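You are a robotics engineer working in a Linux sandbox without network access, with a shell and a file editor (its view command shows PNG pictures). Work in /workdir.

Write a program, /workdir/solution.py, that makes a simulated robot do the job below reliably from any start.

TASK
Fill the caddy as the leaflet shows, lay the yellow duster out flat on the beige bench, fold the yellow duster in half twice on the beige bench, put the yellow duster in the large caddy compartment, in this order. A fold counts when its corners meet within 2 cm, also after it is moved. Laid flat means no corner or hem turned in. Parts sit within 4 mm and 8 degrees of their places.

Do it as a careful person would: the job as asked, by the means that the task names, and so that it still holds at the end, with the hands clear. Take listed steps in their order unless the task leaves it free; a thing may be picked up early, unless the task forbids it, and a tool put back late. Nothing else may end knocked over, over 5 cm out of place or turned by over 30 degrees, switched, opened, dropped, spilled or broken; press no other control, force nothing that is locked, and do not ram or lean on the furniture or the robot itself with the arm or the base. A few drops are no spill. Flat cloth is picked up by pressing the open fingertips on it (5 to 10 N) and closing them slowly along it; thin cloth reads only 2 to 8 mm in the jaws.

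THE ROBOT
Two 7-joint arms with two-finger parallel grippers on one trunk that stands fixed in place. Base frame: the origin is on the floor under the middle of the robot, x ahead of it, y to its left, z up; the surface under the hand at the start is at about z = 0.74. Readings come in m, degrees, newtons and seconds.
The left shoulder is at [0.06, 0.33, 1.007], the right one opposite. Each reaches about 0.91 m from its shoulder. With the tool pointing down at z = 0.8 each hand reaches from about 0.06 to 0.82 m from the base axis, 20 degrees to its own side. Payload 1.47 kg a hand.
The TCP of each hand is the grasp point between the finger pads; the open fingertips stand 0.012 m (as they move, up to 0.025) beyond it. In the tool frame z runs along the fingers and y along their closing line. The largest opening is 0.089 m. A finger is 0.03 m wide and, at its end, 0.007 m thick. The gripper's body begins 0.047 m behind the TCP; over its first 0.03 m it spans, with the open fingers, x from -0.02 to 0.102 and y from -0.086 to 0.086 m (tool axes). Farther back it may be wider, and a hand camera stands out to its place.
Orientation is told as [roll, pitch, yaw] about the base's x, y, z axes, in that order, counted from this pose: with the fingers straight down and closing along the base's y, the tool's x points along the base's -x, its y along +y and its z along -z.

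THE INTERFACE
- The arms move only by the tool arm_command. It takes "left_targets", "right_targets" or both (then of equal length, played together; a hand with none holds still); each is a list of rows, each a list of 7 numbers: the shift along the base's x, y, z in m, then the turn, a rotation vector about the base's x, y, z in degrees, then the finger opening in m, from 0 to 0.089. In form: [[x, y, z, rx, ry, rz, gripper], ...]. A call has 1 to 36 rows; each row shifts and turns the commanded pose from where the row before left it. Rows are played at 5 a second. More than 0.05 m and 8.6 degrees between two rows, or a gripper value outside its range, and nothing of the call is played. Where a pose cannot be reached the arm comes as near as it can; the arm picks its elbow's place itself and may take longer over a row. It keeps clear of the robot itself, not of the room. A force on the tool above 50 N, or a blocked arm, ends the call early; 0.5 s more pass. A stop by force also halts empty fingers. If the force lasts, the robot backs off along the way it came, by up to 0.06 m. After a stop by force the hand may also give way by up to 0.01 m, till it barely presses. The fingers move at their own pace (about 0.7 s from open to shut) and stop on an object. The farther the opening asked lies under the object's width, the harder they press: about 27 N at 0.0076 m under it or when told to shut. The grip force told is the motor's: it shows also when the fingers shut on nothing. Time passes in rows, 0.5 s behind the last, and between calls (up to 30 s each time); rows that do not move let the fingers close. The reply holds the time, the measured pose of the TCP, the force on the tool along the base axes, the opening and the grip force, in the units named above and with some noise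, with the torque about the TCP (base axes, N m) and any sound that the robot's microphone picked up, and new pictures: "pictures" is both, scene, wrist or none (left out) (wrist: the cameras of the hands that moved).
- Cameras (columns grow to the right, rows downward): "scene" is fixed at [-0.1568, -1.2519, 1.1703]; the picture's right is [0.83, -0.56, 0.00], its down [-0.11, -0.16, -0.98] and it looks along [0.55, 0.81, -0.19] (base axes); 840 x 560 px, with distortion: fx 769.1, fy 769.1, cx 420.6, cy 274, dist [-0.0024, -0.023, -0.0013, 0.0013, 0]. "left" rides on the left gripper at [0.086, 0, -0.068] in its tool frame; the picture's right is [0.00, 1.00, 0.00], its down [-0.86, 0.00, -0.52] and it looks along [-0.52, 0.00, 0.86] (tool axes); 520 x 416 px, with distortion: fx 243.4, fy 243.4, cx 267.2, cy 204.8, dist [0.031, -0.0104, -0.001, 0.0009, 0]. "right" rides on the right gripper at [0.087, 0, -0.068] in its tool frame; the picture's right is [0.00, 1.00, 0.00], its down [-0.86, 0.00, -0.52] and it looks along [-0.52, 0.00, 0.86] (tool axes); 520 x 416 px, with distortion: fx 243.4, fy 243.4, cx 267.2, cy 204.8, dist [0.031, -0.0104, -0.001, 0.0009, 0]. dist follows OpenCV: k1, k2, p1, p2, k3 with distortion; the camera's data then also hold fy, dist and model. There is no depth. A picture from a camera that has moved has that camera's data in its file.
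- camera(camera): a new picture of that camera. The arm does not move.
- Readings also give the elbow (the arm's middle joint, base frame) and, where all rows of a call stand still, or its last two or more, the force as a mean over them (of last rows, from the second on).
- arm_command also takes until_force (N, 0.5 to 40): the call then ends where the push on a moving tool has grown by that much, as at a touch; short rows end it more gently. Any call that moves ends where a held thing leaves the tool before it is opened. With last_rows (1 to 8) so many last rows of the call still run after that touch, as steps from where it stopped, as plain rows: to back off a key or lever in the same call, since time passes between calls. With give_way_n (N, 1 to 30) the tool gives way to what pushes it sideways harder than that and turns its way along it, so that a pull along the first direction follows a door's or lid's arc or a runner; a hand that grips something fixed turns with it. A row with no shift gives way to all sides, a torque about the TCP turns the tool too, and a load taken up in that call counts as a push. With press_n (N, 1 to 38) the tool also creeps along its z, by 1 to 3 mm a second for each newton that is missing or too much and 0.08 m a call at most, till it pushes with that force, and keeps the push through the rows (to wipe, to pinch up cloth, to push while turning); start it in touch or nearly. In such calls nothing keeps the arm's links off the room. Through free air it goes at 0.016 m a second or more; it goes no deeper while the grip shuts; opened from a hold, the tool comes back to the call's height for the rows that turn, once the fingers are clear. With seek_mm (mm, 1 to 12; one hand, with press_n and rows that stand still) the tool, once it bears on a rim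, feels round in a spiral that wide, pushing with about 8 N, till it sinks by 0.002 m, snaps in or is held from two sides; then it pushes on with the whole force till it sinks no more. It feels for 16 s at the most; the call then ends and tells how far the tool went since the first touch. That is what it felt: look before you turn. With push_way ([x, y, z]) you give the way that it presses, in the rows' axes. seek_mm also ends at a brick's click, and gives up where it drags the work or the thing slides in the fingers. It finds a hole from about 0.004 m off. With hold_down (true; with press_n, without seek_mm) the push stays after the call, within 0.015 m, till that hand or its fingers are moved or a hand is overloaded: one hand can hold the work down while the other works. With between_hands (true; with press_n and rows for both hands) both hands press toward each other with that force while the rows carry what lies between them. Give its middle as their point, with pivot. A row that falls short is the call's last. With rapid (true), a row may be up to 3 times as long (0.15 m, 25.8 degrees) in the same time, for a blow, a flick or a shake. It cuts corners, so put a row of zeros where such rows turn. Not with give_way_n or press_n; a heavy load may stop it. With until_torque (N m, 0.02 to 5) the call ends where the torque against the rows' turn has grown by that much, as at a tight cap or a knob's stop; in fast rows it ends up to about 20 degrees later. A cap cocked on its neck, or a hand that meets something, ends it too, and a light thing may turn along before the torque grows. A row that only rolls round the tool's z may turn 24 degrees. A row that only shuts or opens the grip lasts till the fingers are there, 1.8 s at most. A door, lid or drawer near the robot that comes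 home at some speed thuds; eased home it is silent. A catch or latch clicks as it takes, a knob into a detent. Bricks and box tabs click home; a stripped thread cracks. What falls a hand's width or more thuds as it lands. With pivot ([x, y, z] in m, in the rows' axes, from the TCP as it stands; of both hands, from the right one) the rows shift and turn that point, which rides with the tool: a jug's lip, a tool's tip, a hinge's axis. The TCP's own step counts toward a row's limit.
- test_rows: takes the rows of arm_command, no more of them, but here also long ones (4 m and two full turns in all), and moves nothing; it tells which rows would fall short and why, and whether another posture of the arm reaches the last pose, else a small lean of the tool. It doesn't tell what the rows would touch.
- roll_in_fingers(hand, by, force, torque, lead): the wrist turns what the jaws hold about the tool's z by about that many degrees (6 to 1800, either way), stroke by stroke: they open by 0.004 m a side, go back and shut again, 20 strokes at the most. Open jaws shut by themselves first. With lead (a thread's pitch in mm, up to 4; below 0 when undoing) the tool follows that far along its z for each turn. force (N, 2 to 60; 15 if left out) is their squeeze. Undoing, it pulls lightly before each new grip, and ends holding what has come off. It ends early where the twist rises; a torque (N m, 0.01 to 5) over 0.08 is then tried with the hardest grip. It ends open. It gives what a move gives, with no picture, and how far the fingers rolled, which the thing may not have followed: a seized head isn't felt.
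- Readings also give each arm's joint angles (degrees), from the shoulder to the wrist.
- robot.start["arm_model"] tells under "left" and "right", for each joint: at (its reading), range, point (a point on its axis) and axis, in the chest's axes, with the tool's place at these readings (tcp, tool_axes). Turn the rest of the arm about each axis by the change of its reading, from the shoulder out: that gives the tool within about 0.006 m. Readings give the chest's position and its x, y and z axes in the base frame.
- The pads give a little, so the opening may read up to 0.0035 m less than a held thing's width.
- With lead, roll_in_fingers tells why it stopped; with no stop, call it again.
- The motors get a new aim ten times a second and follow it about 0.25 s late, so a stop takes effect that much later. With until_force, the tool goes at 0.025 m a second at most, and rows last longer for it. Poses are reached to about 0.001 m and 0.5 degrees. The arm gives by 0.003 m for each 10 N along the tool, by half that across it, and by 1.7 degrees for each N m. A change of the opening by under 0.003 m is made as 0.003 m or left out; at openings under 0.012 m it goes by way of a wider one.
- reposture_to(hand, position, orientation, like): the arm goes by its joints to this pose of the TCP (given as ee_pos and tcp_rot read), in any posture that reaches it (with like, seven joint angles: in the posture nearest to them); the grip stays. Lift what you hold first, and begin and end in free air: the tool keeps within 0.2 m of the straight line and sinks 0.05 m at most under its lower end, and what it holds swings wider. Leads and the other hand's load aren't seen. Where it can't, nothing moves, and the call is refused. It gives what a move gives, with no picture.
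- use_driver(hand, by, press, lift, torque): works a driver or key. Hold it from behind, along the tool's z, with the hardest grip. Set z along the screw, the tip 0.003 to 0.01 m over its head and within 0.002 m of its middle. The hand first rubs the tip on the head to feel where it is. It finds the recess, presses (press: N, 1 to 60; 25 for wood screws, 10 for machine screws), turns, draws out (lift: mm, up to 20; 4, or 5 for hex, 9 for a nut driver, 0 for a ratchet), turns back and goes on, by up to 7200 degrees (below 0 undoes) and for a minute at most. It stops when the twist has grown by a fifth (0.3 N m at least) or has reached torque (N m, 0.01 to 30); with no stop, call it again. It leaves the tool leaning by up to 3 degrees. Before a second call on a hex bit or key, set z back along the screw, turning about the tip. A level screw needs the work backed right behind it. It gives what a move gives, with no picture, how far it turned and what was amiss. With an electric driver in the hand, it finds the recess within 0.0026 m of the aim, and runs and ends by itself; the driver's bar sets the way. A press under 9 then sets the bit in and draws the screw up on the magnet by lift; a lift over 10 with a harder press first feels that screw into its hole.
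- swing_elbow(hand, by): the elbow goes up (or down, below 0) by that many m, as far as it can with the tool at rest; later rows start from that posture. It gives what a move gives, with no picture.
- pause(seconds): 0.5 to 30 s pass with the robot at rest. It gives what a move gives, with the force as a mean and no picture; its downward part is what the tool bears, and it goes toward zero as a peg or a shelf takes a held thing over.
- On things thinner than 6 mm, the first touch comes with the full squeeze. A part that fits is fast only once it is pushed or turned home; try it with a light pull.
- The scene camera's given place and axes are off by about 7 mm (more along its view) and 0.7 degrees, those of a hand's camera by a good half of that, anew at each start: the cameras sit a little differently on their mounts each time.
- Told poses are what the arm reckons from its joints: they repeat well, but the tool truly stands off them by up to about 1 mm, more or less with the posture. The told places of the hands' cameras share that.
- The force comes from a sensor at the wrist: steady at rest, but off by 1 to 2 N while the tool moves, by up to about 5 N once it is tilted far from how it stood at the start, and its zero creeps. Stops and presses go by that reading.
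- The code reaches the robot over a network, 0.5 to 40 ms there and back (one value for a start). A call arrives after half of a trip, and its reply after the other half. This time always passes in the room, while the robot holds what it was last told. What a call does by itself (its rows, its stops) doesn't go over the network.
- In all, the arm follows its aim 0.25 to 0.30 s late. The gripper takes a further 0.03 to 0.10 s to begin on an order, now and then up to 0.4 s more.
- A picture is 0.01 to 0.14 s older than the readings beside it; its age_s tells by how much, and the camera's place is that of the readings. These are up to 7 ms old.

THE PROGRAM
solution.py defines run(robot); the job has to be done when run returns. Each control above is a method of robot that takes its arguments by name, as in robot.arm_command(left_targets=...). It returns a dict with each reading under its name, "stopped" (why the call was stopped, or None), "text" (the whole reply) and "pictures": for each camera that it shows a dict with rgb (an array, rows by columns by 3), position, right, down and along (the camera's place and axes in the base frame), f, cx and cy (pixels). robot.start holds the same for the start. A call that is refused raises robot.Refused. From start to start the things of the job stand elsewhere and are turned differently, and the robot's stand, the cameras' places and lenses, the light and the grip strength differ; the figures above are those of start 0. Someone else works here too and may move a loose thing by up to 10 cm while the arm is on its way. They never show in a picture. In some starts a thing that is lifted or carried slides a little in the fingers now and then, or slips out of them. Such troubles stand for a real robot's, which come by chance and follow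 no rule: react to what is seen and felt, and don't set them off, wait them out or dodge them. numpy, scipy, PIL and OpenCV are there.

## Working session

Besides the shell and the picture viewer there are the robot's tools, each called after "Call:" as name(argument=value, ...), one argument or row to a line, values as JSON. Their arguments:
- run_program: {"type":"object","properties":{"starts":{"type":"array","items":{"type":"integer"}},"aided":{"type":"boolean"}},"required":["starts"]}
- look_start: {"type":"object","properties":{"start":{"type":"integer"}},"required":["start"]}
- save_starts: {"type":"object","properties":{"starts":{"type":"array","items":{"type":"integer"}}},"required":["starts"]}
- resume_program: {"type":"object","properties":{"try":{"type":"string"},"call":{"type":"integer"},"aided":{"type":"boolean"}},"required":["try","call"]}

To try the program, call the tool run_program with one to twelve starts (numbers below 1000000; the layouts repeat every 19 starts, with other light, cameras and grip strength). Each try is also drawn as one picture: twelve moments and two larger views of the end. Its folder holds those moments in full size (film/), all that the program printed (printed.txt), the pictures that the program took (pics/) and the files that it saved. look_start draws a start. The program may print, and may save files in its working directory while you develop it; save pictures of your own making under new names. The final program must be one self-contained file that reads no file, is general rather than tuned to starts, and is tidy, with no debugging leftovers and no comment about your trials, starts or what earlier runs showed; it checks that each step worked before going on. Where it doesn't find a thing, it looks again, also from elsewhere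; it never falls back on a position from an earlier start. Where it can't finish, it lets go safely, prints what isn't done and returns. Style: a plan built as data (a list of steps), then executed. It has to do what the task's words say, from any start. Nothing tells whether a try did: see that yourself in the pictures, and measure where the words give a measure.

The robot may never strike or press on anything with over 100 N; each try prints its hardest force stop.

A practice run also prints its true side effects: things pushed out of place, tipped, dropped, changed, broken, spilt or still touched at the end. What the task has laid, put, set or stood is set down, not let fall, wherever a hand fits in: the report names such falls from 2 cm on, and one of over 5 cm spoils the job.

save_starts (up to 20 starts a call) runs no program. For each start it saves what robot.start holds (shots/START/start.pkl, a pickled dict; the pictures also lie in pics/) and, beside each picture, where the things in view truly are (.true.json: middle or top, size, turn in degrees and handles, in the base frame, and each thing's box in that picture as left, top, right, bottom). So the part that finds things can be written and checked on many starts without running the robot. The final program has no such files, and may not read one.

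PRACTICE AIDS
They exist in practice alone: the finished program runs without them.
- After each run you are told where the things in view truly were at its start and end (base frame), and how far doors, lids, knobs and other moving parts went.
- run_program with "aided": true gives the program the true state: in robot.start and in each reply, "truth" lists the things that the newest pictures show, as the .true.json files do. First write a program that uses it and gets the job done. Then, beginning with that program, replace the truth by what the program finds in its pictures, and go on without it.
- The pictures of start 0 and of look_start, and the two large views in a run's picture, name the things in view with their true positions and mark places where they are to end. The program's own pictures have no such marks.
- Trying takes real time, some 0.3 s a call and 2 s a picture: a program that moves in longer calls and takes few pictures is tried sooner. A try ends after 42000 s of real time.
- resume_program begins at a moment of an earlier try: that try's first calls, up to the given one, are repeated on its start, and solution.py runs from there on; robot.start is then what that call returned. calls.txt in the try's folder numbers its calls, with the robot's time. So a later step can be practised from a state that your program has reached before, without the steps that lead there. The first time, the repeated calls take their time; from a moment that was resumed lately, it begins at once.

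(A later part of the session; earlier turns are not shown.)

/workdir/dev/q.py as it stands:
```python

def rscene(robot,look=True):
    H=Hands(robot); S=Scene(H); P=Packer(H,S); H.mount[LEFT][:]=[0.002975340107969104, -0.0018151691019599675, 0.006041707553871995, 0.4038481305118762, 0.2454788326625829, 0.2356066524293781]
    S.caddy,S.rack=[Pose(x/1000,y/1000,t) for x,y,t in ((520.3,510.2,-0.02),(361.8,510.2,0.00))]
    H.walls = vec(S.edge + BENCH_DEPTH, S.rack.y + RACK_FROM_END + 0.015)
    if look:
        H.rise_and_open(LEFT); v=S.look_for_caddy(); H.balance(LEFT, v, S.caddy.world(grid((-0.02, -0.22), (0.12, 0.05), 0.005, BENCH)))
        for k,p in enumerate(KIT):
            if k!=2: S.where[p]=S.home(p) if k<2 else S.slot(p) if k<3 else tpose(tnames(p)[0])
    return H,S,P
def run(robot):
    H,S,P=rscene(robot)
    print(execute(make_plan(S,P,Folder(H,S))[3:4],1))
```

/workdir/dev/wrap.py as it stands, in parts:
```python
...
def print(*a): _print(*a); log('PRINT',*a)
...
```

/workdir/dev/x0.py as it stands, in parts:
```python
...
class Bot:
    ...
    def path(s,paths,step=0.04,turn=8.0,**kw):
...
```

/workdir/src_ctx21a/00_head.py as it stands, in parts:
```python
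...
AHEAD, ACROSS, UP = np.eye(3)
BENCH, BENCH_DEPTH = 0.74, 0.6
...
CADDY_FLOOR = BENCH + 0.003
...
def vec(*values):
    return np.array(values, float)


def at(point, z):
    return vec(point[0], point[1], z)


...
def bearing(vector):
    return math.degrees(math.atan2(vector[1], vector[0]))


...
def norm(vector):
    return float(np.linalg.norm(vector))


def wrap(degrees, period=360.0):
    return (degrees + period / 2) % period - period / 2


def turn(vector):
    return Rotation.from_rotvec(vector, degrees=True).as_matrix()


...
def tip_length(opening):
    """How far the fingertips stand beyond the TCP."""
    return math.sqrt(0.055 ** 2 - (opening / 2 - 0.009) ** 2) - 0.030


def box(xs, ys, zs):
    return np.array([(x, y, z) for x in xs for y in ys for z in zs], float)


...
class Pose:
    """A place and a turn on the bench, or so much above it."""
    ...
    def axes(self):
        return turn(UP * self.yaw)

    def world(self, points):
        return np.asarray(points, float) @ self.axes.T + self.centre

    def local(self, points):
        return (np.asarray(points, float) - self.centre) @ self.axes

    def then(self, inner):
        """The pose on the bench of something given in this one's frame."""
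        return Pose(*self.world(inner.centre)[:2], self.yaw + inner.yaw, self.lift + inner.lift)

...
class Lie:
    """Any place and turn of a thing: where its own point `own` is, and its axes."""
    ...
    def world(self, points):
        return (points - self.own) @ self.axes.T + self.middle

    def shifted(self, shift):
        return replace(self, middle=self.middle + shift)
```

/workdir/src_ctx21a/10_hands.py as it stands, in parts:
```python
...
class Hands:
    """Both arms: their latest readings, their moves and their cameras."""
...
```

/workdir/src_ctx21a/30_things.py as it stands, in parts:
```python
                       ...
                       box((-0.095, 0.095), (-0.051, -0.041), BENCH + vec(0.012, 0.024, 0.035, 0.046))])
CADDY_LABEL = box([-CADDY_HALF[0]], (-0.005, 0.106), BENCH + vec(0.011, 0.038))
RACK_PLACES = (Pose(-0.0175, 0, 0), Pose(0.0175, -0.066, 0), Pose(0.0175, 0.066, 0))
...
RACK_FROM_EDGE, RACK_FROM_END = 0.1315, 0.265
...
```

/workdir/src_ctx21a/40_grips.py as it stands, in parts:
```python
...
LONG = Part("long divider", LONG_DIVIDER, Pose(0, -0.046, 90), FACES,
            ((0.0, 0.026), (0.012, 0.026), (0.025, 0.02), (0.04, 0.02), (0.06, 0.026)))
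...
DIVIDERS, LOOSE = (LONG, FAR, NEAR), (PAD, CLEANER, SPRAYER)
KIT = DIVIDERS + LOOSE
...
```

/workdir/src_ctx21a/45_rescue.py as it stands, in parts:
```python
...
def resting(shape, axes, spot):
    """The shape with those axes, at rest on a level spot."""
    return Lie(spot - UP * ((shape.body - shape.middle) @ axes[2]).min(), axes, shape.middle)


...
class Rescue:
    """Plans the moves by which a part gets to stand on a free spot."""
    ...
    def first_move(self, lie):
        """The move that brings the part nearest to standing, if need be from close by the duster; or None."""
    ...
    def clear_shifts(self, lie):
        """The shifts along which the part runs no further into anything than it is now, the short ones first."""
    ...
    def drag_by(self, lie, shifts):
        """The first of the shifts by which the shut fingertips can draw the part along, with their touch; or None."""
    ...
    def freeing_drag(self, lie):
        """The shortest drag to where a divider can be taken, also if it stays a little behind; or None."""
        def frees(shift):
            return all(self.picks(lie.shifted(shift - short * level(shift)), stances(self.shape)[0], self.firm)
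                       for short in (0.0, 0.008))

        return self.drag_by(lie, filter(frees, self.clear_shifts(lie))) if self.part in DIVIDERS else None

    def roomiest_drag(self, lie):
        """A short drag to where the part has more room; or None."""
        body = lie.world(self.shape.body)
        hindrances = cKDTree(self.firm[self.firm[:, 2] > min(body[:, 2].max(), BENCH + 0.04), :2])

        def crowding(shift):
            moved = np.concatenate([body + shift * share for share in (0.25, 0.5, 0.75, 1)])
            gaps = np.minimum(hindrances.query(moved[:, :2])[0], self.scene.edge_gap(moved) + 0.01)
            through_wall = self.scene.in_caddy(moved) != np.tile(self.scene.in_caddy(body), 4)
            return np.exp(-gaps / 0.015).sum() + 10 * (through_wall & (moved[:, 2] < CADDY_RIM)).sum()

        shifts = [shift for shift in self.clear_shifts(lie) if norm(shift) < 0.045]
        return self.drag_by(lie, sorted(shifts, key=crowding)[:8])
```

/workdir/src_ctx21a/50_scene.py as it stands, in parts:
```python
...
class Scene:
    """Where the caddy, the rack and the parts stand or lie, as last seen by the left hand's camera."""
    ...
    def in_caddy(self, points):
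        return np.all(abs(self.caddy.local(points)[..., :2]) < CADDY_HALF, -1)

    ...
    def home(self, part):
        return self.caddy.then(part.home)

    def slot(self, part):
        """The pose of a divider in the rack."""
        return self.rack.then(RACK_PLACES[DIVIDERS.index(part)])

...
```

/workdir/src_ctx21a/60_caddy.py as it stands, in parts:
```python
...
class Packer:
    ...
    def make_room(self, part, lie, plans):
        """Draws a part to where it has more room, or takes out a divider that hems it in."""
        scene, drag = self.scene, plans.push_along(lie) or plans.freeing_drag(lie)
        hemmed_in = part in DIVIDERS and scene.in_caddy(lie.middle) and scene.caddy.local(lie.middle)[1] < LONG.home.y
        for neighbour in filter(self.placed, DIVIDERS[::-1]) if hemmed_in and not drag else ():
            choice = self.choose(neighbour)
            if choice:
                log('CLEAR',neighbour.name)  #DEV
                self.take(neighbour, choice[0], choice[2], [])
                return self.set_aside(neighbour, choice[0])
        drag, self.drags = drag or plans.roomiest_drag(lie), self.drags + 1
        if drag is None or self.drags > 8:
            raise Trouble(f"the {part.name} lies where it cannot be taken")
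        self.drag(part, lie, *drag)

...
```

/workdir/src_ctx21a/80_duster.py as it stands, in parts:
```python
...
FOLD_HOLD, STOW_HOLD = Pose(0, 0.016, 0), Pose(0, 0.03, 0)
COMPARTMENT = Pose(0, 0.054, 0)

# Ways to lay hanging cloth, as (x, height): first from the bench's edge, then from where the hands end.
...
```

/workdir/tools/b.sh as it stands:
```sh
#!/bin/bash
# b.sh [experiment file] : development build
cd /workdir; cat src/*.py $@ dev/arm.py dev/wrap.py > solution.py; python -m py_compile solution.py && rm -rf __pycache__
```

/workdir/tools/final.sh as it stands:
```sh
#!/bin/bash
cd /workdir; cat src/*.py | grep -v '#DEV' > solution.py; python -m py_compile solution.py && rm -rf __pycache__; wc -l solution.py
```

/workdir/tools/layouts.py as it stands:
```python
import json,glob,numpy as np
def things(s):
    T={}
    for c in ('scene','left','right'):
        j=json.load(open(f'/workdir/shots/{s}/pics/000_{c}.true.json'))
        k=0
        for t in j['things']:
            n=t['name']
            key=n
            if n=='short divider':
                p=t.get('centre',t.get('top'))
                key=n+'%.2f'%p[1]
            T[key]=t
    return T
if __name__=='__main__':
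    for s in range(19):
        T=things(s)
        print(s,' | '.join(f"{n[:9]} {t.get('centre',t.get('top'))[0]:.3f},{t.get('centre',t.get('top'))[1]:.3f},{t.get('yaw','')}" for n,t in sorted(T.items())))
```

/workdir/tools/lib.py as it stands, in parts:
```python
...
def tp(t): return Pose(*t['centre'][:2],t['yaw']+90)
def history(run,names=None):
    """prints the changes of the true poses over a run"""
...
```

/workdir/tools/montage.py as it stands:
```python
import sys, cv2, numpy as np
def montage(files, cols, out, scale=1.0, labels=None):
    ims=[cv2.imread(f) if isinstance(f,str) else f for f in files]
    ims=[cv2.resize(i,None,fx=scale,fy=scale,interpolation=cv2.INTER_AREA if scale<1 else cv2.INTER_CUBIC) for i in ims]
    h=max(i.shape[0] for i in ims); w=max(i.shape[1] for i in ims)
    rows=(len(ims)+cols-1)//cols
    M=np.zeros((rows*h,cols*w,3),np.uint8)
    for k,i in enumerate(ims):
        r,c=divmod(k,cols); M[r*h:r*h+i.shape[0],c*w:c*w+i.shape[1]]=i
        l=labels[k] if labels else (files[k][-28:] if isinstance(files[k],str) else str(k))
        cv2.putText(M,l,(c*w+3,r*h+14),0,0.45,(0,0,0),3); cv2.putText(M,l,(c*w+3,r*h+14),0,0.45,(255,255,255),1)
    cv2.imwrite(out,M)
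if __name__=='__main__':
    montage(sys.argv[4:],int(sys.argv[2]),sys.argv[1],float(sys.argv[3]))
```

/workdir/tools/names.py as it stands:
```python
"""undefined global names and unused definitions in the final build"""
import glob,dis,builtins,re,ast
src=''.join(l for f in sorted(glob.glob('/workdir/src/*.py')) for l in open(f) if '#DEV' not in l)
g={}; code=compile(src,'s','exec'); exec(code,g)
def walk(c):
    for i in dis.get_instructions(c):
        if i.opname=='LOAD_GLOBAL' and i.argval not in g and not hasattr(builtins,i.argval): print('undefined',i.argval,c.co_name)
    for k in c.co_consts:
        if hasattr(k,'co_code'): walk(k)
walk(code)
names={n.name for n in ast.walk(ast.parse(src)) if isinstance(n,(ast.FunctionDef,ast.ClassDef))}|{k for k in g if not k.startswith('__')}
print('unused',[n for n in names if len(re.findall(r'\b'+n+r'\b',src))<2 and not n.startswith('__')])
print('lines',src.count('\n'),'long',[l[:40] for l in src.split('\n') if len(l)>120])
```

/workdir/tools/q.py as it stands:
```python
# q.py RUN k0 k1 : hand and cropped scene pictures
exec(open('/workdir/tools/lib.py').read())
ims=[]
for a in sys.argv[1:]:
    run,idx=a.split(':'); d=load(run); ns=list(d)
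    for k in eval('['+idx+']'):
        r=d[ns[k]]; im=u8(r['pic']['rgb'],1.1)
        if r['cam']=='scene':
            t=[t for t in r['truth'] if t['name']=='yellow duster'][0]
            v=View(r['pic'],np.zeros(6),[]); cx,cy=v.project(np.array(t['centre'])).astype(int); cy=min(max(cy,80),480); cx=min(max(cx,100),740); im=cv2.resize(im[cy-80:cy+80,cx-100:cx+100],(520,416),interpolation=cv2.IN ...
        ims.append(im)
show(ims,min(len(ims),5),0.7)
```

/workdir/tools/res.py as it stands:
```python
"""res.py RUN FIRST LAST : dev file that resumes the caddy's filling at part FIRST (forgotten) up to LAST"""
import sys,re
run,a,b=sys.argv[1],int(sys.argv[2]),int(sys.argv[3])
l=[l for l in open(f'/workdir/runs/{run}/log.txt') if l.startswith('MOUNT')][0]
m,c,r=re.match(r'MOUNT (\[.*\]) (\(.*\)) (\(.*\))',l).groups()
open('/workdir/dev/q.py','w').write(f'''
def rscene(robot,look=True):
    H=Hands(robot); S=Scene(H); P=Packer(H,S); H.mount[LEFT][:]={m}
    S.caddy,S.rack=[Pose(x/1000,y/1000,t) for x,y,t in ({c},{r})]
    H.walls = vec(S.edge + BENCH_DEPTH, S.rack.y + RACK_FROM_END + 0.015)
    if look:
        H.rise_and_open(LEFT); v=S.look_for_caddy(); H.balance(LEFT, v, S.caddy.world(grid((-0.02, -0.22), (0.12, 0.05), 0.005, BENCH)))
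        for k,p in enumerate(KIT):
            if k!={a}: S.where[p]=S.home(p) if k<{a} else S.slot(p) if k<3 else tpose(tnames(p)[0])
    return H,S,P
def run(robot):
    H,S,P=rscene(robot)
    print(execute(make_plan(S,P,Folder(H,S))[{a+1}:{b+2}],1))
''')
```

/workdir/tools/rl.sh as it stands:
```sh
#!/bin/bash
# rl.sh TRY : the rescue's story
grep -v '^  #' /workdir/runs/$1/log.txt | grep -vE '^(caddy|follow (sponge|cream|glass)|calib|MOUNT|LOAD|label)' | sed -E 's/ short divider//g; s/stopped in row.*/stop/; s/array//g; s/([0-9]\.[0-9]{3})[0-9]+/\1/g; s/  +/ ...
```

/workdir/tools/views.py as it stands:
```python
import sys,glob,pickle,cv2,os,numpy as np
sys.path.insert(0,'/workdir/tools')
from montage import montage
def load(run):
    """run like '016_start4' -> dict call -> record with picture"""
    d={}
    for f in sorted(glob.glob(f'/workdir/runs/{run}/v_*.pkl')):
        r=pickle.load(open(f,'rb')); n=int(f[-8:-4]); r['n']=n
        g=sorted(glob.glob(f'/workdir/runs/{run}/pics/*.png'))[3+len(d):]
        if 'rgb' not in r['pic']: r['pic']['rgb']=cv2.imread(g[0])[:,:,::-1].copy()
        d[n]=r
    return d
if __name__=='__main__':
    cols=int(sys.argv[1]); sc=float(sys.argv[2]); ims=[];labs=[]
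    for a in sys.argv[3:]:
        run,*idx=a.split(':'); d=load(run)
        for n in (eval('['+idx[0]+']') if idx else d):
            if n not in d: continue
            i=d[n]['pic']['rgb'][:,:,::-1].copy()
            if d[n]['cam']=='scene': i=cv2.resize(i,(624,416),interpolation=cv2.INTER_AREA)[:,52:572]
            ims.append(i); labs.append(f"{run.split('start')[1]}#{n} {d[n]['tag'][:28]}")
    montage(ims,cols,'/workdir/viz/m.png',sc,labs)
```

```bash
cd /workdir && python - <<'EOF'
import sys; sys.path.insert(0,'tools'); from sub import sub
sub('80_duster.py',("COMPARTMENT = Pose(0, 0.054, 0)\n",""))
sub('30_things.py',("CADDY_LABEL = box(","COMPARTMENT = Pose(0, 0.054, 0)\nCADDY_LABEL = box("))
sub('45_rescue.py',('''    def roomiest_drag(self, lie):''','''    def centring_drag(self, lie):
        """For a divider flat in the caddy: a drag toward the large compartment's middle, else a swing of one end."""
        if not (self.scene.in_caddy(lie.middle) and lie.middle[2] < CADDY_FLOOR + 0.008):
            return None
        middle = self.scene.caddy.then(COMPARTMENT)

        def gain(shift):
            return norm(lie.centre - middle.centre) - norm(lie.centre + shift - middle.centre)

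        shifts = sorted((shift for shift in self.clear_shifts(lie) if gain(shift) > 0.005), key=gain, reverse=True)
        along = np.sign(lie.axes[:, 1] @ middle.axes[:, 1]) * (self.shape.body[:, 1].max() - 0.022)
        end = Lie(lie.middle + along * lie.axes[:, 1], lie.axes, lie.own + along * ACROSS)
        swing = -middle.local(end.middle)[0] * middle.axes[:, 0]
        return self.drag_by(lie, shifts[:8]) or self.drag_by(end, [swing] * (norm(swing) > 0.015))

    def roomiest_drag(self, lie):'''))
sub('60_caddy.py',("drag or plans.roomiest_drag(lie), self.drags + 1","drag or plans.centring_drag(lie) or plans.roomiest_drag(lie), self.drags + 1"))
EOF
cat > /tmp/simdrag.py <<'EOF'
import sys; sys.path.insert(0,'tools')
from lib import *
import time
from multiprocessing import Pool
class R: pass
def one(a):
    k,pi,x,y,yaw=a; part=KIT[pi]
    r=R(); r.start=pickle.load(open(f'shots/{k}/start.pkl','rb'))
    T=layout(k); H=Hands(r); S=Scene(H)
    S.caddy=tp(T['caddy']); L=T['long divider']['centre']; S.rack=Pose(L[0]+0.0175,L[1],0); H.walls = vec(S.edge + BENCH_DEPTH, S.rack.y + RACK_FROM_END + 0.015)
    for p in DIVIDERS[pi+1:]: S.where[p]=S.slot(p)
    for p,n in zip(LOOSE,('pink sponge','cream cleaner bottle','glass spray bottle')): S.where[p]=tp(T[n])
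    P=Rescue(H,S,part)
    lie=resting(part.shape,turn(UP*(S.caddy.yaw+yaw))@turn((0,90,0)),S.caddy.world((x,y,CADDY_FLOOR)))
    out=''
    for i in range(8):
        if P.first_move(lie): return a,out+' OK'
        d=P.freeing_drag(lie); t='F'
        if not d: d=P.centring_drag(lie); t='C'
        if not d: d=P.roomiest_drag(lie); t='R'
        if not d: return a,out+' NONE'
        touch,sh=d; p=lie.world(touch.point+tip_length(0)*touch.axes[:,2]); al=(p-lie.middle)@lie.axes[:,1]
        if abs(al)>0.015:
            t='S'; piv=lie.middle-np.sign(al)*part.shape.body[:,1].max()*0.8*lie.axes[:,1]
            Rm=turn(UP*wrap(bearing(p+sh-piv)-bearing(p-piv))); p=at(p,lie.middle[2])
            lie=Lie(p+sh+Rm@(lie.middle-p),Rm@lie.axes,lie.own)
        else: lie=lie.shifted(sh)
        out+=f" {t}{np.round(sh[:2]*1000).astype(int).tolist()}"
    return a,out+' FAIL'
jobs=[(k,pi,x,y,yaw) for k in (632%19,627%19,3,7) for pi,x,y,yaw in ((0,-.066,-.021,-4),(0,-.075,-.04,0),(0,.07,0,0),(0,0,-.04,0),(0,0,.12,90),(0,0,-.015,90),(0,0,-.1,90),(1,-.069,-.1,11),(1,.07,-.1,0),(1,0,-.1,0),(1,-.05,-.1,90),(1,0.07,.1,0),(1,-.05,.125,90))]
with Pool(8) as p:
    for a,o in p.imap(one,jobs): print(a,o)
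EOF
time OMP_NUM_THREADS=1 OPENBLAS_NUM_THREADS=1 python /tmp/simdrag.py
```

```text
(5, 0, -0.066, -0.021, -4)  C[3, 64] S[56, 1] OK
(5, 0, -0.075, -0.04, 0)  C[15, 62] C[-1, 32] F[32, 1] OK
(5, 0, 0.07, 0, 0)  C[-6, 6] S[-64, -1] OK
(5, 0, 0, -0.04, 0)  OK
(5, 0, 0, 0.12, 90)  F[1, -40] OK
(5, 0, 0, -0.015, 90)  OK
(5, 0, 0, -0.1, 90)  C[0, 16] OK
(5, 1, -0.069, -0.1, 11)  C[12, 11] C[-17, 78] F[30, 47] OK
(5, 1, 0.07, -0.1, 0)  S[-70, -1] C[0, 8] OK
(5, 1, 0, -0.1, 0)  OK
(5, 1, -0.05, -0.1, 90)  F[27, 16] OK
(5, 1, 0.07, 0.1, 0)  F[-40, -1] OK
(5, 1, -0.05, 0.125, 90)  F[1, -48] OK
(0, 0, -0.066, -0.021, -4)  C[4, 64] S[56, 0] OK
(0, 0, -0.075, -0.04, 0)  C[17, 62] C[0, 32] F[32, 0] OK
(0, 0, 0.07, 0, 0)  C[0, 48] C[-7, -4] S[-63, 0] OK
(0, 0, 0, -0.04, 0)  OK
(0, 0, 0, 0.12, 90)  F[0, -40] OK
(0, 0, 0, -0.015, 90)  OK
(0, 0, 0, -0.1, 90)  C[0, 16] OK
(0, 1, -0.069, -0.1, 11)  C[12, 10] C[-15, 79] F[31, 46] OK
(0, 1, 0.07, -0.1, 0)  C[0, 128] F[-39, 10] OK
(0, 1, 0, -0.1, 0)  OK
(0, 1, -0.05, -0.1, 90)  F[17, 17] OK
(0, 1, 0.07, 0.1, 0)  F[-40, 0] OK
(0, 1, -0.05, 0.125, 90)  F[0, -48] OK
(3, 0, -0.066, -0.021, -4)  C[3, 64] S[56, 1] OK
(3, 0, -0.075, -0.04, 0)  C[15, 62] C[-1, 32] F[32, 1] OK
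(3, 0, 0.07, 0, 0)  C[-1, 48] C[-7, -4] S[-63, -1] OK
(3, 0, 0, -0.04, 0)  OK
(3, 0, 0, 0.12, 90)  F[1, -40] OK
(3, 0, 0, -0.015, 90)  OK
(3, 0, 0, -0.1, 90)  C[0, 16] OK
(3, 1, -0.069, -0.1, 11)  C[12, 11] C[-17, 78] F[30, 47] OK
(3, 1, 0.07, -0.1, 0)  C[-2, 128] F[-39, 10] OK
(3, 1, 0, -0.1, 0)  OK
(3, 1, -0.05, -0.1, 90)  F[17, 17] OK
(3, 1, 0.07, 0.1, 0)  F[-40, -1] OK
(3, 1, -0.05, 0.125, 90)  F[1, -48] OK
(7, 0, -0.066, -0.021, -4)  C[3, 64] S[56, 1] OK
(7, 0, -0.075, -0.04, 0)  C[15, 62] C[-1, 32] F[32, 1] OK
(7, 0, 0.07, 0, 0)  C[-1, 48] C[-7, -4] S[-63, -1] OK
(7, 0, 0, -0.04, 0)  OK
(7, 0, 0, 0.12, 90)  F[1, -40] OK
(7, 0, 0, -0.015, 90)  OK
(7, 0, 0, -0.1, 90)  C[0, 16] OK
(7, 1, -0.069, -0.1, 11)  C[12, 11] C[-17, 78] F[30, 47] OK
(7, 1, 0.07, -0.1, 0)  C[-2, 128] F[-39, 10] OK
(7, 1, 0, -0.1, 0)  OK
(7, 1, -0.05, -0.1, 90)  F[17, 17] OK
(7, 1, 0.07, 0.1, 0)  F[-40, -1] OK
(7, 1, -0.05, 0.125, 90)  F[1, -48] OK
real	0m31.838s
user	0m59.936s
sys	0m0.731s
```

```bash
cd /workdir && python - <<'EOF'
import sys; sys.path.insert(0,'tools'); from sub import sub
sub('45_rescue.py',('''        swing = -middle.local(end.middle)[0] * middle.axes[:, 0]
        return self.drag_by(lie, shifts[:8]) or self.drag_by(end, [swing] * (norm(swing) > 0.015))
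''','''        x, y, _ = middle.local(end.middle)
        swings = [-x * middle.axes[:, 0]] if abs(x) > 0.015 and y > -0.08 else []
        return self.drag_by(lie, shifts[:8]) or self.drag_by(end, swings)
'''))
EOF
grep -B2 -A4 '^DROP' runs/132_start632/log.txt | cut -c1-160; grep -A1 -B3 '^DRAG' runs/132_start627/log.txt | head -8 | cut -c1-160; python tools/res.py 132_start632 0 0 && tools/b.sh dev/q.py
```

```text
  #40 48s/46 rise<drop l:[0.6422 0.4009 0.9495] [ 0.  0.1 -89.9] F[-0.1 0.2 -0.4] T[-0.02 -0.01 -0.01] w0.0109 j[-6, 23, 0, 89, 0, 68, 83]
  #41 camera left drop
DROP long divider 0.39 [([-66, -21, 5], -94.0, 90)]
  #42 50s/48 rise_and_open<hunt<fit l:[0.6423 0.4008 0.9502] [ 0.  0.1 -89.9] F[ 0.1 0.2 -0.2] T[-0.04 0.01 0. ] w0.0889 j[-6, 23, 0, 89, 0, 68, 83]
  #43 55s/51 reposture<travel<look_from l:[0.6843 0.2896 1.018 ] [ 0.1 10. 69.6] F[ 0.3 -0.1 -0.1] T[ 0.  0.04 -0.01] w0.0889 j[-1, 37, 2, 57, 8, 90, -110]
  #44 55s/52 wait<look_from<look_around l:[0.6843 0.2895 1.0184] [ 0. 10. 69.7] F[-0.1 -0.2 0.1] T[0.02 0.  0. ] w0.0889 j[-1, 36, 2, 57, 8, 90, -110]
  #45 camera left look_from<look_around<hunt
LOCATE 49 0.84 [0.4616 0.0135 0.7649] 174
STUDY long divider at [0.462 0.014 0.765] err [-2.4  0.5  2.9] tilt 174/0
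follow long divider 5 1.0 (463.8,14.3,172.29,z-3) (-0.4,1.2,179.71)
DRAG far short divider [0.0079 0.0014 0.    ] (5.06246117834314e-15, array([0., 0., 0.]))
  #219 336s/341 grip<reach_for<drag l:[0.4292 0.1027 0.95 ] [ 0.  -0.2 -67.7] F[0. 0. 0.2] T[0.01 0.  0.01] w0.0 j[29, -6, 2, 126, 0, 59, 144]
--
caddy 5 0.96
LOCATE 158 0.98 [0.5928 0.1611 0.7476] 94
```

Call:
resume_program(
  try="132_start632",
  call=41,
  aided=true,
)

```text
start 632: the program ran to its end; ended at 280 s after 130 calls; force stops 0; side effects: none; picture: runs/133_start632/film.png
truly, at the start (base frame, m): caddy middle [0.708, 0.44, 0.765], turned -89.0 degrees; long divider middle [0.544, 0.41, 0.765], turned -90.0 degrees; short divider middle [0.579, 0.476, 0.765], turned -90.0 degrees; short divider middle [0.579, 0.344, 0.765], turned -90.0 degrees; glass spray bottle middle [0.477, 0.217, 0.816], turned 55.0 degrees; cream cleaner bottle middle [0.463, 0.535, 0.811], turned -171.0 degrees; pink sponge middle [0.485, 0.324, 0.77], turned -73.0 degrees; yellow duster middle [0.657, -0.018, 0.756], its own corners [[0.739, 0.042, 0.741], [0.768, -0.059, 0.741], [0.52, -0.044, 0.741], [0.643, 0.101, 0.741]], 40% lying open; beige bench top [0.73, -0.28, 0.74], turned -90.0 degrees; large caddy compartment top [0.708, 0.494, 0.743], turned -89.0 degrees
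truly, at the end (base frame, m): caddy middle [0.709, 0.44, 0.765], turned -90.0 degrees; long divider middle [0.71, 0.393, 0.766], turned -179.0 degrees; short divider middle [0.579, 0.476, 0.765], turned -90.0 degrees; short divider middle [0.579, 0.344, 0.765], turned -90.0 degrees; glass spray bottle middle [0.477, 0.217, 0.816], turned 55.0 degrees; cream cleaner bottle middle [0.463, 0.535, 0.811], turned -171.0 degrees; pink sponge middle [0.485, 0.324, 0.77], turned -73.0 degrees; yellow duster middle [0.657, -0.018, 0.756], its own corners [[0.739, 0.042, 0.741], [0.768, -0.059, 0.741], [0.52, -0.044, 0.741], [0.643, 0.101, 0.741]], 40% lying open; beige bench top [0.73, -0.28, 0.74], turned -90.0 degrees; large caddy compartment top [0.709, 0.494, 0.743], turned -90.0 degrees; leaflet middle [0.93, 0.401, 0.873], turned -89.0 degrees
[]
```

```bash
cd /workdir && tools/rl.sh 133_start632 | grep -v LOCATE | head -30; grep -B2 '^DROP far' runs/132_start627/log.txt | cut -c1-100; python tools/res.py 132_start627 1 1 && tools/b.sh dev/q.py
```

```text
STEP put the long divider in its place
follow long divider 6 0.27 (541.8,410.7,0.19) (101.2,8.0,-4.19)
STUDY long divider at [0.645 0.419 0.746] err [1.8 0. 1.1] tilt 89/90
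DRAG long divider [0.003 0.063 0. ] (30.000, ([-0., -0., 0.]))
REACH -0.005 stop
STUDY long divider at [0.648 0.479 0.747] err [2.1 0.4 1.9] tilt 93/90
DRAG long divider [0.055 0.000 0. ] (1.374e-15, ([ 0., -0., 0.]))
REACH -0.005 stop
STUDY long divider at [0.678 0.487 0.745] err [ 0.8 -0.5 0.5] tilt 84/90
RESCUE long divider J(0.044) [-0.026 0.007 0.765 ] (-107.347, ([-14.320, 4.461, 0. ])) None 0.0
REACH -0.000 stop
INHAND long divider gripped [ 0.2 -1. 1.1] yaw -47 tilt 90 w 0.043 28.1 BIG
INHAND long divider lifted [ 0.5 -0.6 0.8] yaw -1 tilt 90 w 0.043 27.7 BIG
CUT -51.3 0.3 -34.3 17.0
INHAND long divider handed [ 0.8 0.5 -0.3] yaw 180 tilt 44 w 0.002 25.4 BIG
REFUSED it found no way there; nothing moved [16. 21. -1. 91. 50. 64. 84.] [-6. 39. 0. 64. -0. 77. -5.]
DOWN long divider (0.0,0.0,0.00) 0.000 [-0.08, 0.09, -0.01]
INHAND long divider down [-0.1 0.7 -0.1] yaw -180 tilt 0 w 0.002 24.7 
follow long divider 2 1.0 (710.5,393.6,90.88) (-0.6,0.5,-179.88)
SITS long divider (-0.4,-0.2,0.18) true (-1.0,-1.0,-179.00)
PRINT []
  #142 217s/233 rise<drop l:[0.6243 0.1724 0.9495] [ 0. 0. 90.] F[ 0.1 -0.1 -0.1] T[0.03 0.03 0.01] 
  #143 camera left drop
DROP far short divider 0.32 [([-131, 67, 25], -90.0, 1), ([-69, -100, 6], 101.0, 90)]
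```

Call:
resume_program(
  try="132_start627",
  call=143,
  aided=true,
)

```text
start 627: the program ran to its end; ended at 706 s after 263 calls; force stops 0; side effects: none; picture: runs/134_start627/film.png
truly, at the start (base frame, m): caddy middle [0.663, 0.255, 0.765], turned -90.0 degrees; long divider middle [0.494, 0.26, 0.765], turned -90.0 degrees; short divider middle [0.529, 0.326, 0.765], turned -90.0 degrees; short divider middle [0.529, 0.194, 0.765], turned -90.0 degrees; glass spray bottle middle [0.418, 0.305, 0.816], turned 104.0 degrees; cream cleaner bottle middle [0.545, 0.462, 0.811], turned -123.0 degrees; pink sponge middle [0.414, 0.114, 0.77], turned 27.0 degrees; yellow duster middle [0.604, -0.171, 0.756], its own corners [[0.657, -0.091, 0.742], [0.719, -0.166, 0.741], [0.494, -0.203, 0.741], [0.604, -0.07, 0.745]], 33% lying open; beige bench top [0.68, -0.43, 0.74], turned -90.0 degrees; large caddy compartment top [0.663, 0.309, 0.743], turned -90.0 degrees; leaflet middle [0.885, 0.236, 0.873], turned -89.0 degrees
truly, at the end (base frame, m): caddy middle [0.661, 0.267, 0.765], turned -92.0 degrees; long divider middle [0.464, 0.013, 0.762], turned -98.0 degrees; short divider middle [0.529, 0.326, 0.765], turned -90.0 degrees; short divider middle [0.607, 0.185, 0.745], turned 115.0 degrees; glass spray bottle middle [0.418, 0.305, 0.816], turned 104.0 degrees; cream cleaner bottle middle [0.545, 0.462, 0.811], turned -123.0 degrees; pink sponge middle [0.414, 0.114, 0.77], turned 27.0 degrees; yellow duster middle [0.604, -0.171, 0.756], its own corners [[0.657, -0.091, 0.742], [0.719, -0.166, 0.741], [0.494, -0.203, 0.741], [0.604, -0.07, 0.745]], 33% lying open; beige bench top [0.68, -0.43, 0.74], turned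 -90.0 degrees; large caddy compartment top [0.663, 0.321, 0.743], turned -92.0 degrees; leaflet middle [0.885, 0.236, 0.873], turned -89.0 degrees
Could not put the far short divider in its place: the far short divider lies where it cannot be taken.
['put the far short divider in its place']
```

```bash
cd /workdir && tools/rl.sh 134_start627 | grep -v LOCATE | tail -28; python - <<'EOF'
import sys; sys.path.insert(0,'tools')
from lib import *
history('134_start627',['caddy','short divider1'])
EOF
grep 'drag<make' runs/134_start627/log.txt | grep -v 'reach_for\|rise' | cut -c1-260 | head -8
```

```text
STUDY long divider at [0.466 0.014 0.765] err [2.4 1.1 2.9] tilt 7/0
follow long divider 5 1.0 (463.6,13.6,172.00,z-3) (-0.4,0.5,-180.00)
DRAG far [0.004 0.055 0. ] (149.999, ([0., 0., 0.]))
REACH -0.007 stop
STUDY far at [0.598 0.172 0.747] err [-0.5 1.3 2.3] tilt 93/90
DRAG far [0.003 0.015 0. ] (29.999, ([ 0., -0., 0.]))
REACH -0.007 stop
STUDY far at [0.6 0.174 0.748] err [-0.2 1.3 2.6] tilt 87/90
DRAG far [0.002 0.015 0. ] (30.000, ([-0., 0., 0.]))
REACH -0.006 stop
STUDY far at [0.602 0.177 0.748] err [0.6 2.4 2.8] tilt 86/90
DRAG far [-0.002 0.023 0. ] (30.000, ([-0., 0., 0.]))
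REACH -0.007 stop
STUDY far at [0.603 0.181 0.747] err [-0.6 1.5 2.1] tilt 88/90
DRAG far [0.002 0.007 0. ] (30.000, ([ 0., -0., 0.]))
REACH -0.007 stop
STUDY far at [0.605 0.183 0.748] err [0.2 1.7 2.7] tilt 89/90
DRAG far [-0.001 0.007 0. ] (29.999, ([-0., -0., 0.]))
REACH -0.007 stop
STUDY far at [0.606 0.184 0.747] err [-0.5 1.2 2.3] tilt 90/90
DRAG far [-0.003 0.007 0. ] (30.000, ([ 0., -0., 0.]))
REACH -0.007 stop
STUDY far at [0.606 0.185 0.747] err [-1.1 0.8 2.3] tilt 90/90
DRAG far [-0.003 0.007 0. ] (30.000, ([-0., -0., 0.]))
REACH -0.007 stop
STUDY far at [0.606 0.186 0.747] err [-0.6 0.5 1.8] tilt 89/90
PRINT Could not put the far in its place: the far lies where it cannot be taken.
PRINT ['put the far in its place']
4 look_from<look_for_caddy caddy [0.661, 0.256, 0.765] -91.0 0
4 look_from<look_for_caddy short divider1 [0.59, 0.158, 0.746] 101.0 90
57 tin<set_down<set_aside caddy [0.66, 0.257, 0.765] -91.0 0
57 tin<set_down<set_aside short divider1 [0.59, 0.159, 0.745] 101.0 90
90 look_from<look_at<close_ caddy [0.661, 0.261, 0.765] -91.0 0
90 look_from<look_at<close_ short divider1 [0.598, 0.171, 0.745] 110.0 90
113 look_from<look_at<close_ caddy [0.661, 0.262, 0.765] -91.0 0
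113 look_from<look_at<close_ short divider1 [0.6, 0.173, 0.745] 110.0 90
136 look_from<look_at<close_ caddy [0.661, 0.263, 0.765] -91.0 0
136 look_from<look_at<close_ short divider1 [0.601, 0.175, 0.745] 112.0 90
159 look_from<look_at<close_ caddy [0.661, 0.266, 0.765] -91.0 0
159 look_from<look_at<close_ short divider1 [0.604, 0.18, 0.745] 114.0 90
182 look_from<look_at<close_ short divider1 [0.605, 0.181, 0.745] 115.0 90
205 look_from<look_at<close_ caddy [0.661, 0.266, 0.765] -92.0 0
205 look_from<look_at<close_ short divider1 [0.607, 0.183, 0.745] 116.0 90
228 look_from<look_at<close_ short divider1 [0.607, 0.184, 0.745] 115.0 90
251 look_from<look_at<close_ caddy [0.661, 0.267, 0.765] -92.0 0
251 look_from<look_at<close_ short divider1 [0.607, 0.185, 0.745] 115.0 90
  #84 355s/120 drag<make_room<rescue l:[0.5954 0.2131 0.7712] [ 0.  -0.1 149.9] F[ 0.2 -0.2 0.6] T[0.05 0.01 0.02] w0.0 j[11, 31, 1, 110, -1, 40, -17]
  #85 356s/122 drag<make_room<rescue l:[0.5951 0.2127 0.811 ] [ 0.  -0.1 149.8] F[ 0. -0.2 0.1] T[0.04 0.  0.03] w0.0 j[11, 26, 2, 109, -1, 45, -17]
  #107 399s/154 drag<make_room<rescue l:[0.6009 0.1875 0.771 ] [-0.1 -0.1 30.1] F[ 0.2 -0.9 2.7] T[0.04 0.04 0.01] w0.0 j[15, 32, 0, 107, 0, 41, -135]
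  #108 401s/155 drag<make_room<rescue l:[0.6003 0.1879 0.8106] [ 0. -0.1 30.1] F[-0.1 0.  0.1] T[ 0.03 -0.01 0.02] w0.0 j[14, 28, 0, 107, 0, 46, -135]
  #130 446s/190 drag<make_room<rescue l:[0.6027 0.1895 0.7712] [ 0.  0. 29.8] F[ 0.1 -1.  1.8] T[-0.03 0.  0.01] w0.0 j[14, 32, 0, 107, 0, 41, -136]
  #131 447s/191 drag<make_room<rescue l:[0.6024 0.1895 0.8102] [ 0.1 0. 29.8] F[0.1 0.1 0.1] T[0.  0.01 0. ] w0.0 j[14, 28, 0, 106, 0, 46, -135]
  #153 493s/225 drag<make_room<rescue l:[0.5995 0.2007 0.7712] [ 0.  0. 30.2] F[-0.2 -1.5 2.4] T[ 0.07 -0.01 0.01] w0.0 j[12, 32, 2, 108, -2, 40, -135]
  #154 494s/226 drag<make_room<rescue l:[0.5983 0.2017 0.8098] [ 0.1 0. 30.2] F[ 0.1 -0.1 -0.1] T[0.04 0.03 0.01] w0.0 j[11, 27, 2, 108, -2, 45, -135]
```

```bash
cd /workdir && python - <<'EOF'
import sys,re; sys.path.insert(0,'tools'); from sub import sub
s=open('src/45_rescue.py').read()
a=s.index('    def centring_drag'); b=s.index('    def roomiest_drag')
new='''    def centring_drag(self, lie, swing_first):
        """For a divider flat in the caddy: a drag toward the large compartment, or a swing of its freer end inward."""
        caddy, goal = self.scene.caddy, self.scene.caddy.then(COMPARTMENT).centre - lie.centre
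        if not self.scene.in_caddy(lie.middle) or lie.middle[2] > CADDY_FLOOR + 0.008:
            return None
        shifts = [shift for shift in self.clear_shifts(lie) if norm(goal - shift) < norm(goal) - 0.005]
        straight = self.drag_by(lie, sorted(shifts, key=lambda shift: norm(goal - shift))[:8])
        end = max((lie.own + side * (self.shape.body[:, 1].max() - 0.022) * ACROSS for side in (1, -1)),
                  key=lambda point: abs(caddy.local(lie.world(point))[1] - LONG.home.y))
        off = caddy.local(lie.world(end))[0]
        swing = abs(off) > 0.015 and self.drag_by(Lie(lie.world(end), lie.axes, end), [-1.3 * off * caddy.axes[:, 0]])
        return (swing_first and swing) or straight or swing

'''
open('src/45_rescue.py','w').write(s[:a]+new+s[b:])
sub('60_caddy.py',("""        drag, self.drags = drag or plans.centring_drag(lie) or plans.roomiest_drag(lie), self.drags + 1
""","""        drag = drag or plans.centring_drag(lie, self.drags % 2) or plans.roomiest_drag(lie)
        self.drags += 1
"""))
EOF
python tools/names.py; tools/b.sh dev/q.py; OMP_NUM_THREADS=1 OPENBLAS_NUM_THREADS=1 python /tmp/simdrag.py | grep -v ')  OK' | grep 'S\[\|FAIL\|NONE'
```

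```text
unused []
lines 2614 long []multiprocessing.pool.RemoteTraceback: 
"""
Traceback (most recent call last):
  File "/tmp/simdrag.py", line 19, in one
    if not d: d=P.centring_drag(lie); t='C'
                ~~~~~~~~~~~~~~~^^^^^
TypeError: Rescue.centring_drag() missing 1 required positional argument: 'swing_first'
"""

The above exception was the direct cause of the following exception:

Traceback (most recent call last):
  File "/tmp/simdrag.py", line 32, in <module>
    for a,o in p.imap(one,jobs): print(a,o)
               ~~~~~~^^^^^^^^^^
TypeError: Rescue.centring_drag() missing 1 required positional argument: 'swing_first'
```

Call:
resume_program(
  try="132_start627",
  call=143,
  aided=true,
)

```text
start 627: the program ran to its end; ended at 670 s after 266 calls; force stops 0; side effects: none; picture: runs/135_start627/film.png
truly, at the start (base frame, m): caddy middle [0.663, 0.255, 0.765], turned -90.0 degrees; long divider middle [0.494, 0.26, 0.765], turned -90.0 degrees; short divider middle [0.529, 0.326, 0.765], turned -90.0 degrees; short divider middle [0.529, 0.194, 0.765], turned -90.0 degrees; glass spray bottle middle [0.418, 0.305, 0.816], turned 104.0 degrees; cream cleaner bottle middle [0.545, 0.462, 0.811], turned -123.0 degrees; pink sponge middle [0.414, 0.114, 0.77], turned 27.0 degrees; yellow duster middle [0.604, -0.171, 0.756], its own corners [[0.657, -0.091, 0.742], [0.719, -0.166, 0.741], [0.494, -0.203, 0.741], [0.604, -0.07, 0.745]], 33% lying open; beige bench top [0.68, -0.43, 0.74], turned -90.0 degrees; large caddy compartment top [0.663, 0.309, 0.743], turned -90.0 degrees; leaflet middle [0.885, 0.236, 0.873], turned -89.0 degrees
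truly, at the end (base frame, m): caddy middle [0.665, 0.261, 0.765], turned -90.0 degrees; long divider middle [0.665, 0.215, 0.766], turned 0.0 degrees; short divider middle [0.529, 0.326, 0.765], turned -90.0 degrees; short divider middle [0.699, 0.16, 0.766], turned 90.0 degrees; glass spray bottle middle [0.418, 0.305, 0.816], turned 104.0 degrees; cream cleaner bottle middle [0.545, 0.462, 0.811], turned -123.0 degrees; pink sponge middle [0.414, 0.114, 0.77], turned 27.0 degrees; yellow duster middle [0.604, -0.171, 0.756], its own corners [[0.657, -0.091, 0.742], [0.719, -0.166, 0.741], [0.494, -0.203, 0.741], [0.604, -0.07, 0.745]], 33% lying open; beige bench top [0.68, -0.43, 0.74], turned -90.0 degrees; large caddy compartment top [0.665, 0.315, 0.743], turned -90.0 degrees; leaflet middle [0.885, 0.236, 0.873], turned -89.0 degrees
[]
```

```bash
cd /workdir && sed -i 's/centring_drag(lie)/centring_drag(lie,i%2)/' /tmp/simdrag.py && OMP_NUM_THREADS=1 OPENBLAS_NUM_THREADS=1 python /tmp/simdrag.py | grep -c ' OK$'; tools/final.sh && python tools/names.py && grep -nE 'log\(|tin\(|peek\(|truth|DEV|open\(' solution.py | head; cp solution.py solution_136.py; cat tools/judge.py
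```

```text
52
2614 solution.py
unused []
lines 2614 long []
424:    def rise_and_open(self, hand):
688:    mean, _ = level_map(views, lambda view: np.log(view.smooth @ BRIGHT + 10), points)
798:    tints = np.log(view.smooth + 4) @ np.array([(1, -1, 0), (-1, 0, 1), (0, 1, 0)], np.float32).T
815:        colours = cv2.GaussianBlur(np.log(view.sample(view.rgb, view.project(patch)) + 10), (0, 0), 1.5)
1473:        self.hands.rise_and_open(LEFT)
1551:        self.hands.rise_and_open(LEFT)
1817:        hands.rise_and_open(LEFT)
1884:        hands.rise_and_open(LEFT)
1966:            light = ndimage.gaussian_filter(np.log(view.sample(view.light, pixels) + 1)[nearest], 1.5)
2148:        hands.rise_and_open(LEFT)
"""judge.py < lines: start caddy(x y yaw) long(x y yaw) short short spray cleaner sponge, then 12 corner numbers (mm, deg)"""
import sys,numpy as np
from itertools import combinations
for l in sys.stdin:
    v=np.array(l.split(),float)
    if not len(v): continue
    P=v[1:22].reshape(7,3); C=v[22:].reshape(4,3)
    want=np.array([(0,-46),(-34,-101),(34,-101),(68,-100.3),(0,-100.3),(-68,-100.3)])
    best=None
    for d in np.arange(-.5,.51,.1):
        a=np.radians(P[0,2]+90+d); R=np.array([[np.cos(a),-np.sin(a)],[np.sin(a),np.cos(a)]])
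        e=np.linalg.norm((P[1:,:2]-P[0,:2])@R-want,axis=1)
        if best is None or e[:3].sum()<best[:3].sum(): best=e
    ang=np.abs((P[4:,2]-P[0,2]+180)%360-180)
    print(int(v[0]),'parts mm',np.round(best,1),'deg',ang.max(),'corners mm',round(max(np.linalg.norm(a-b) for a,b in combinations(C,2)),1))
```

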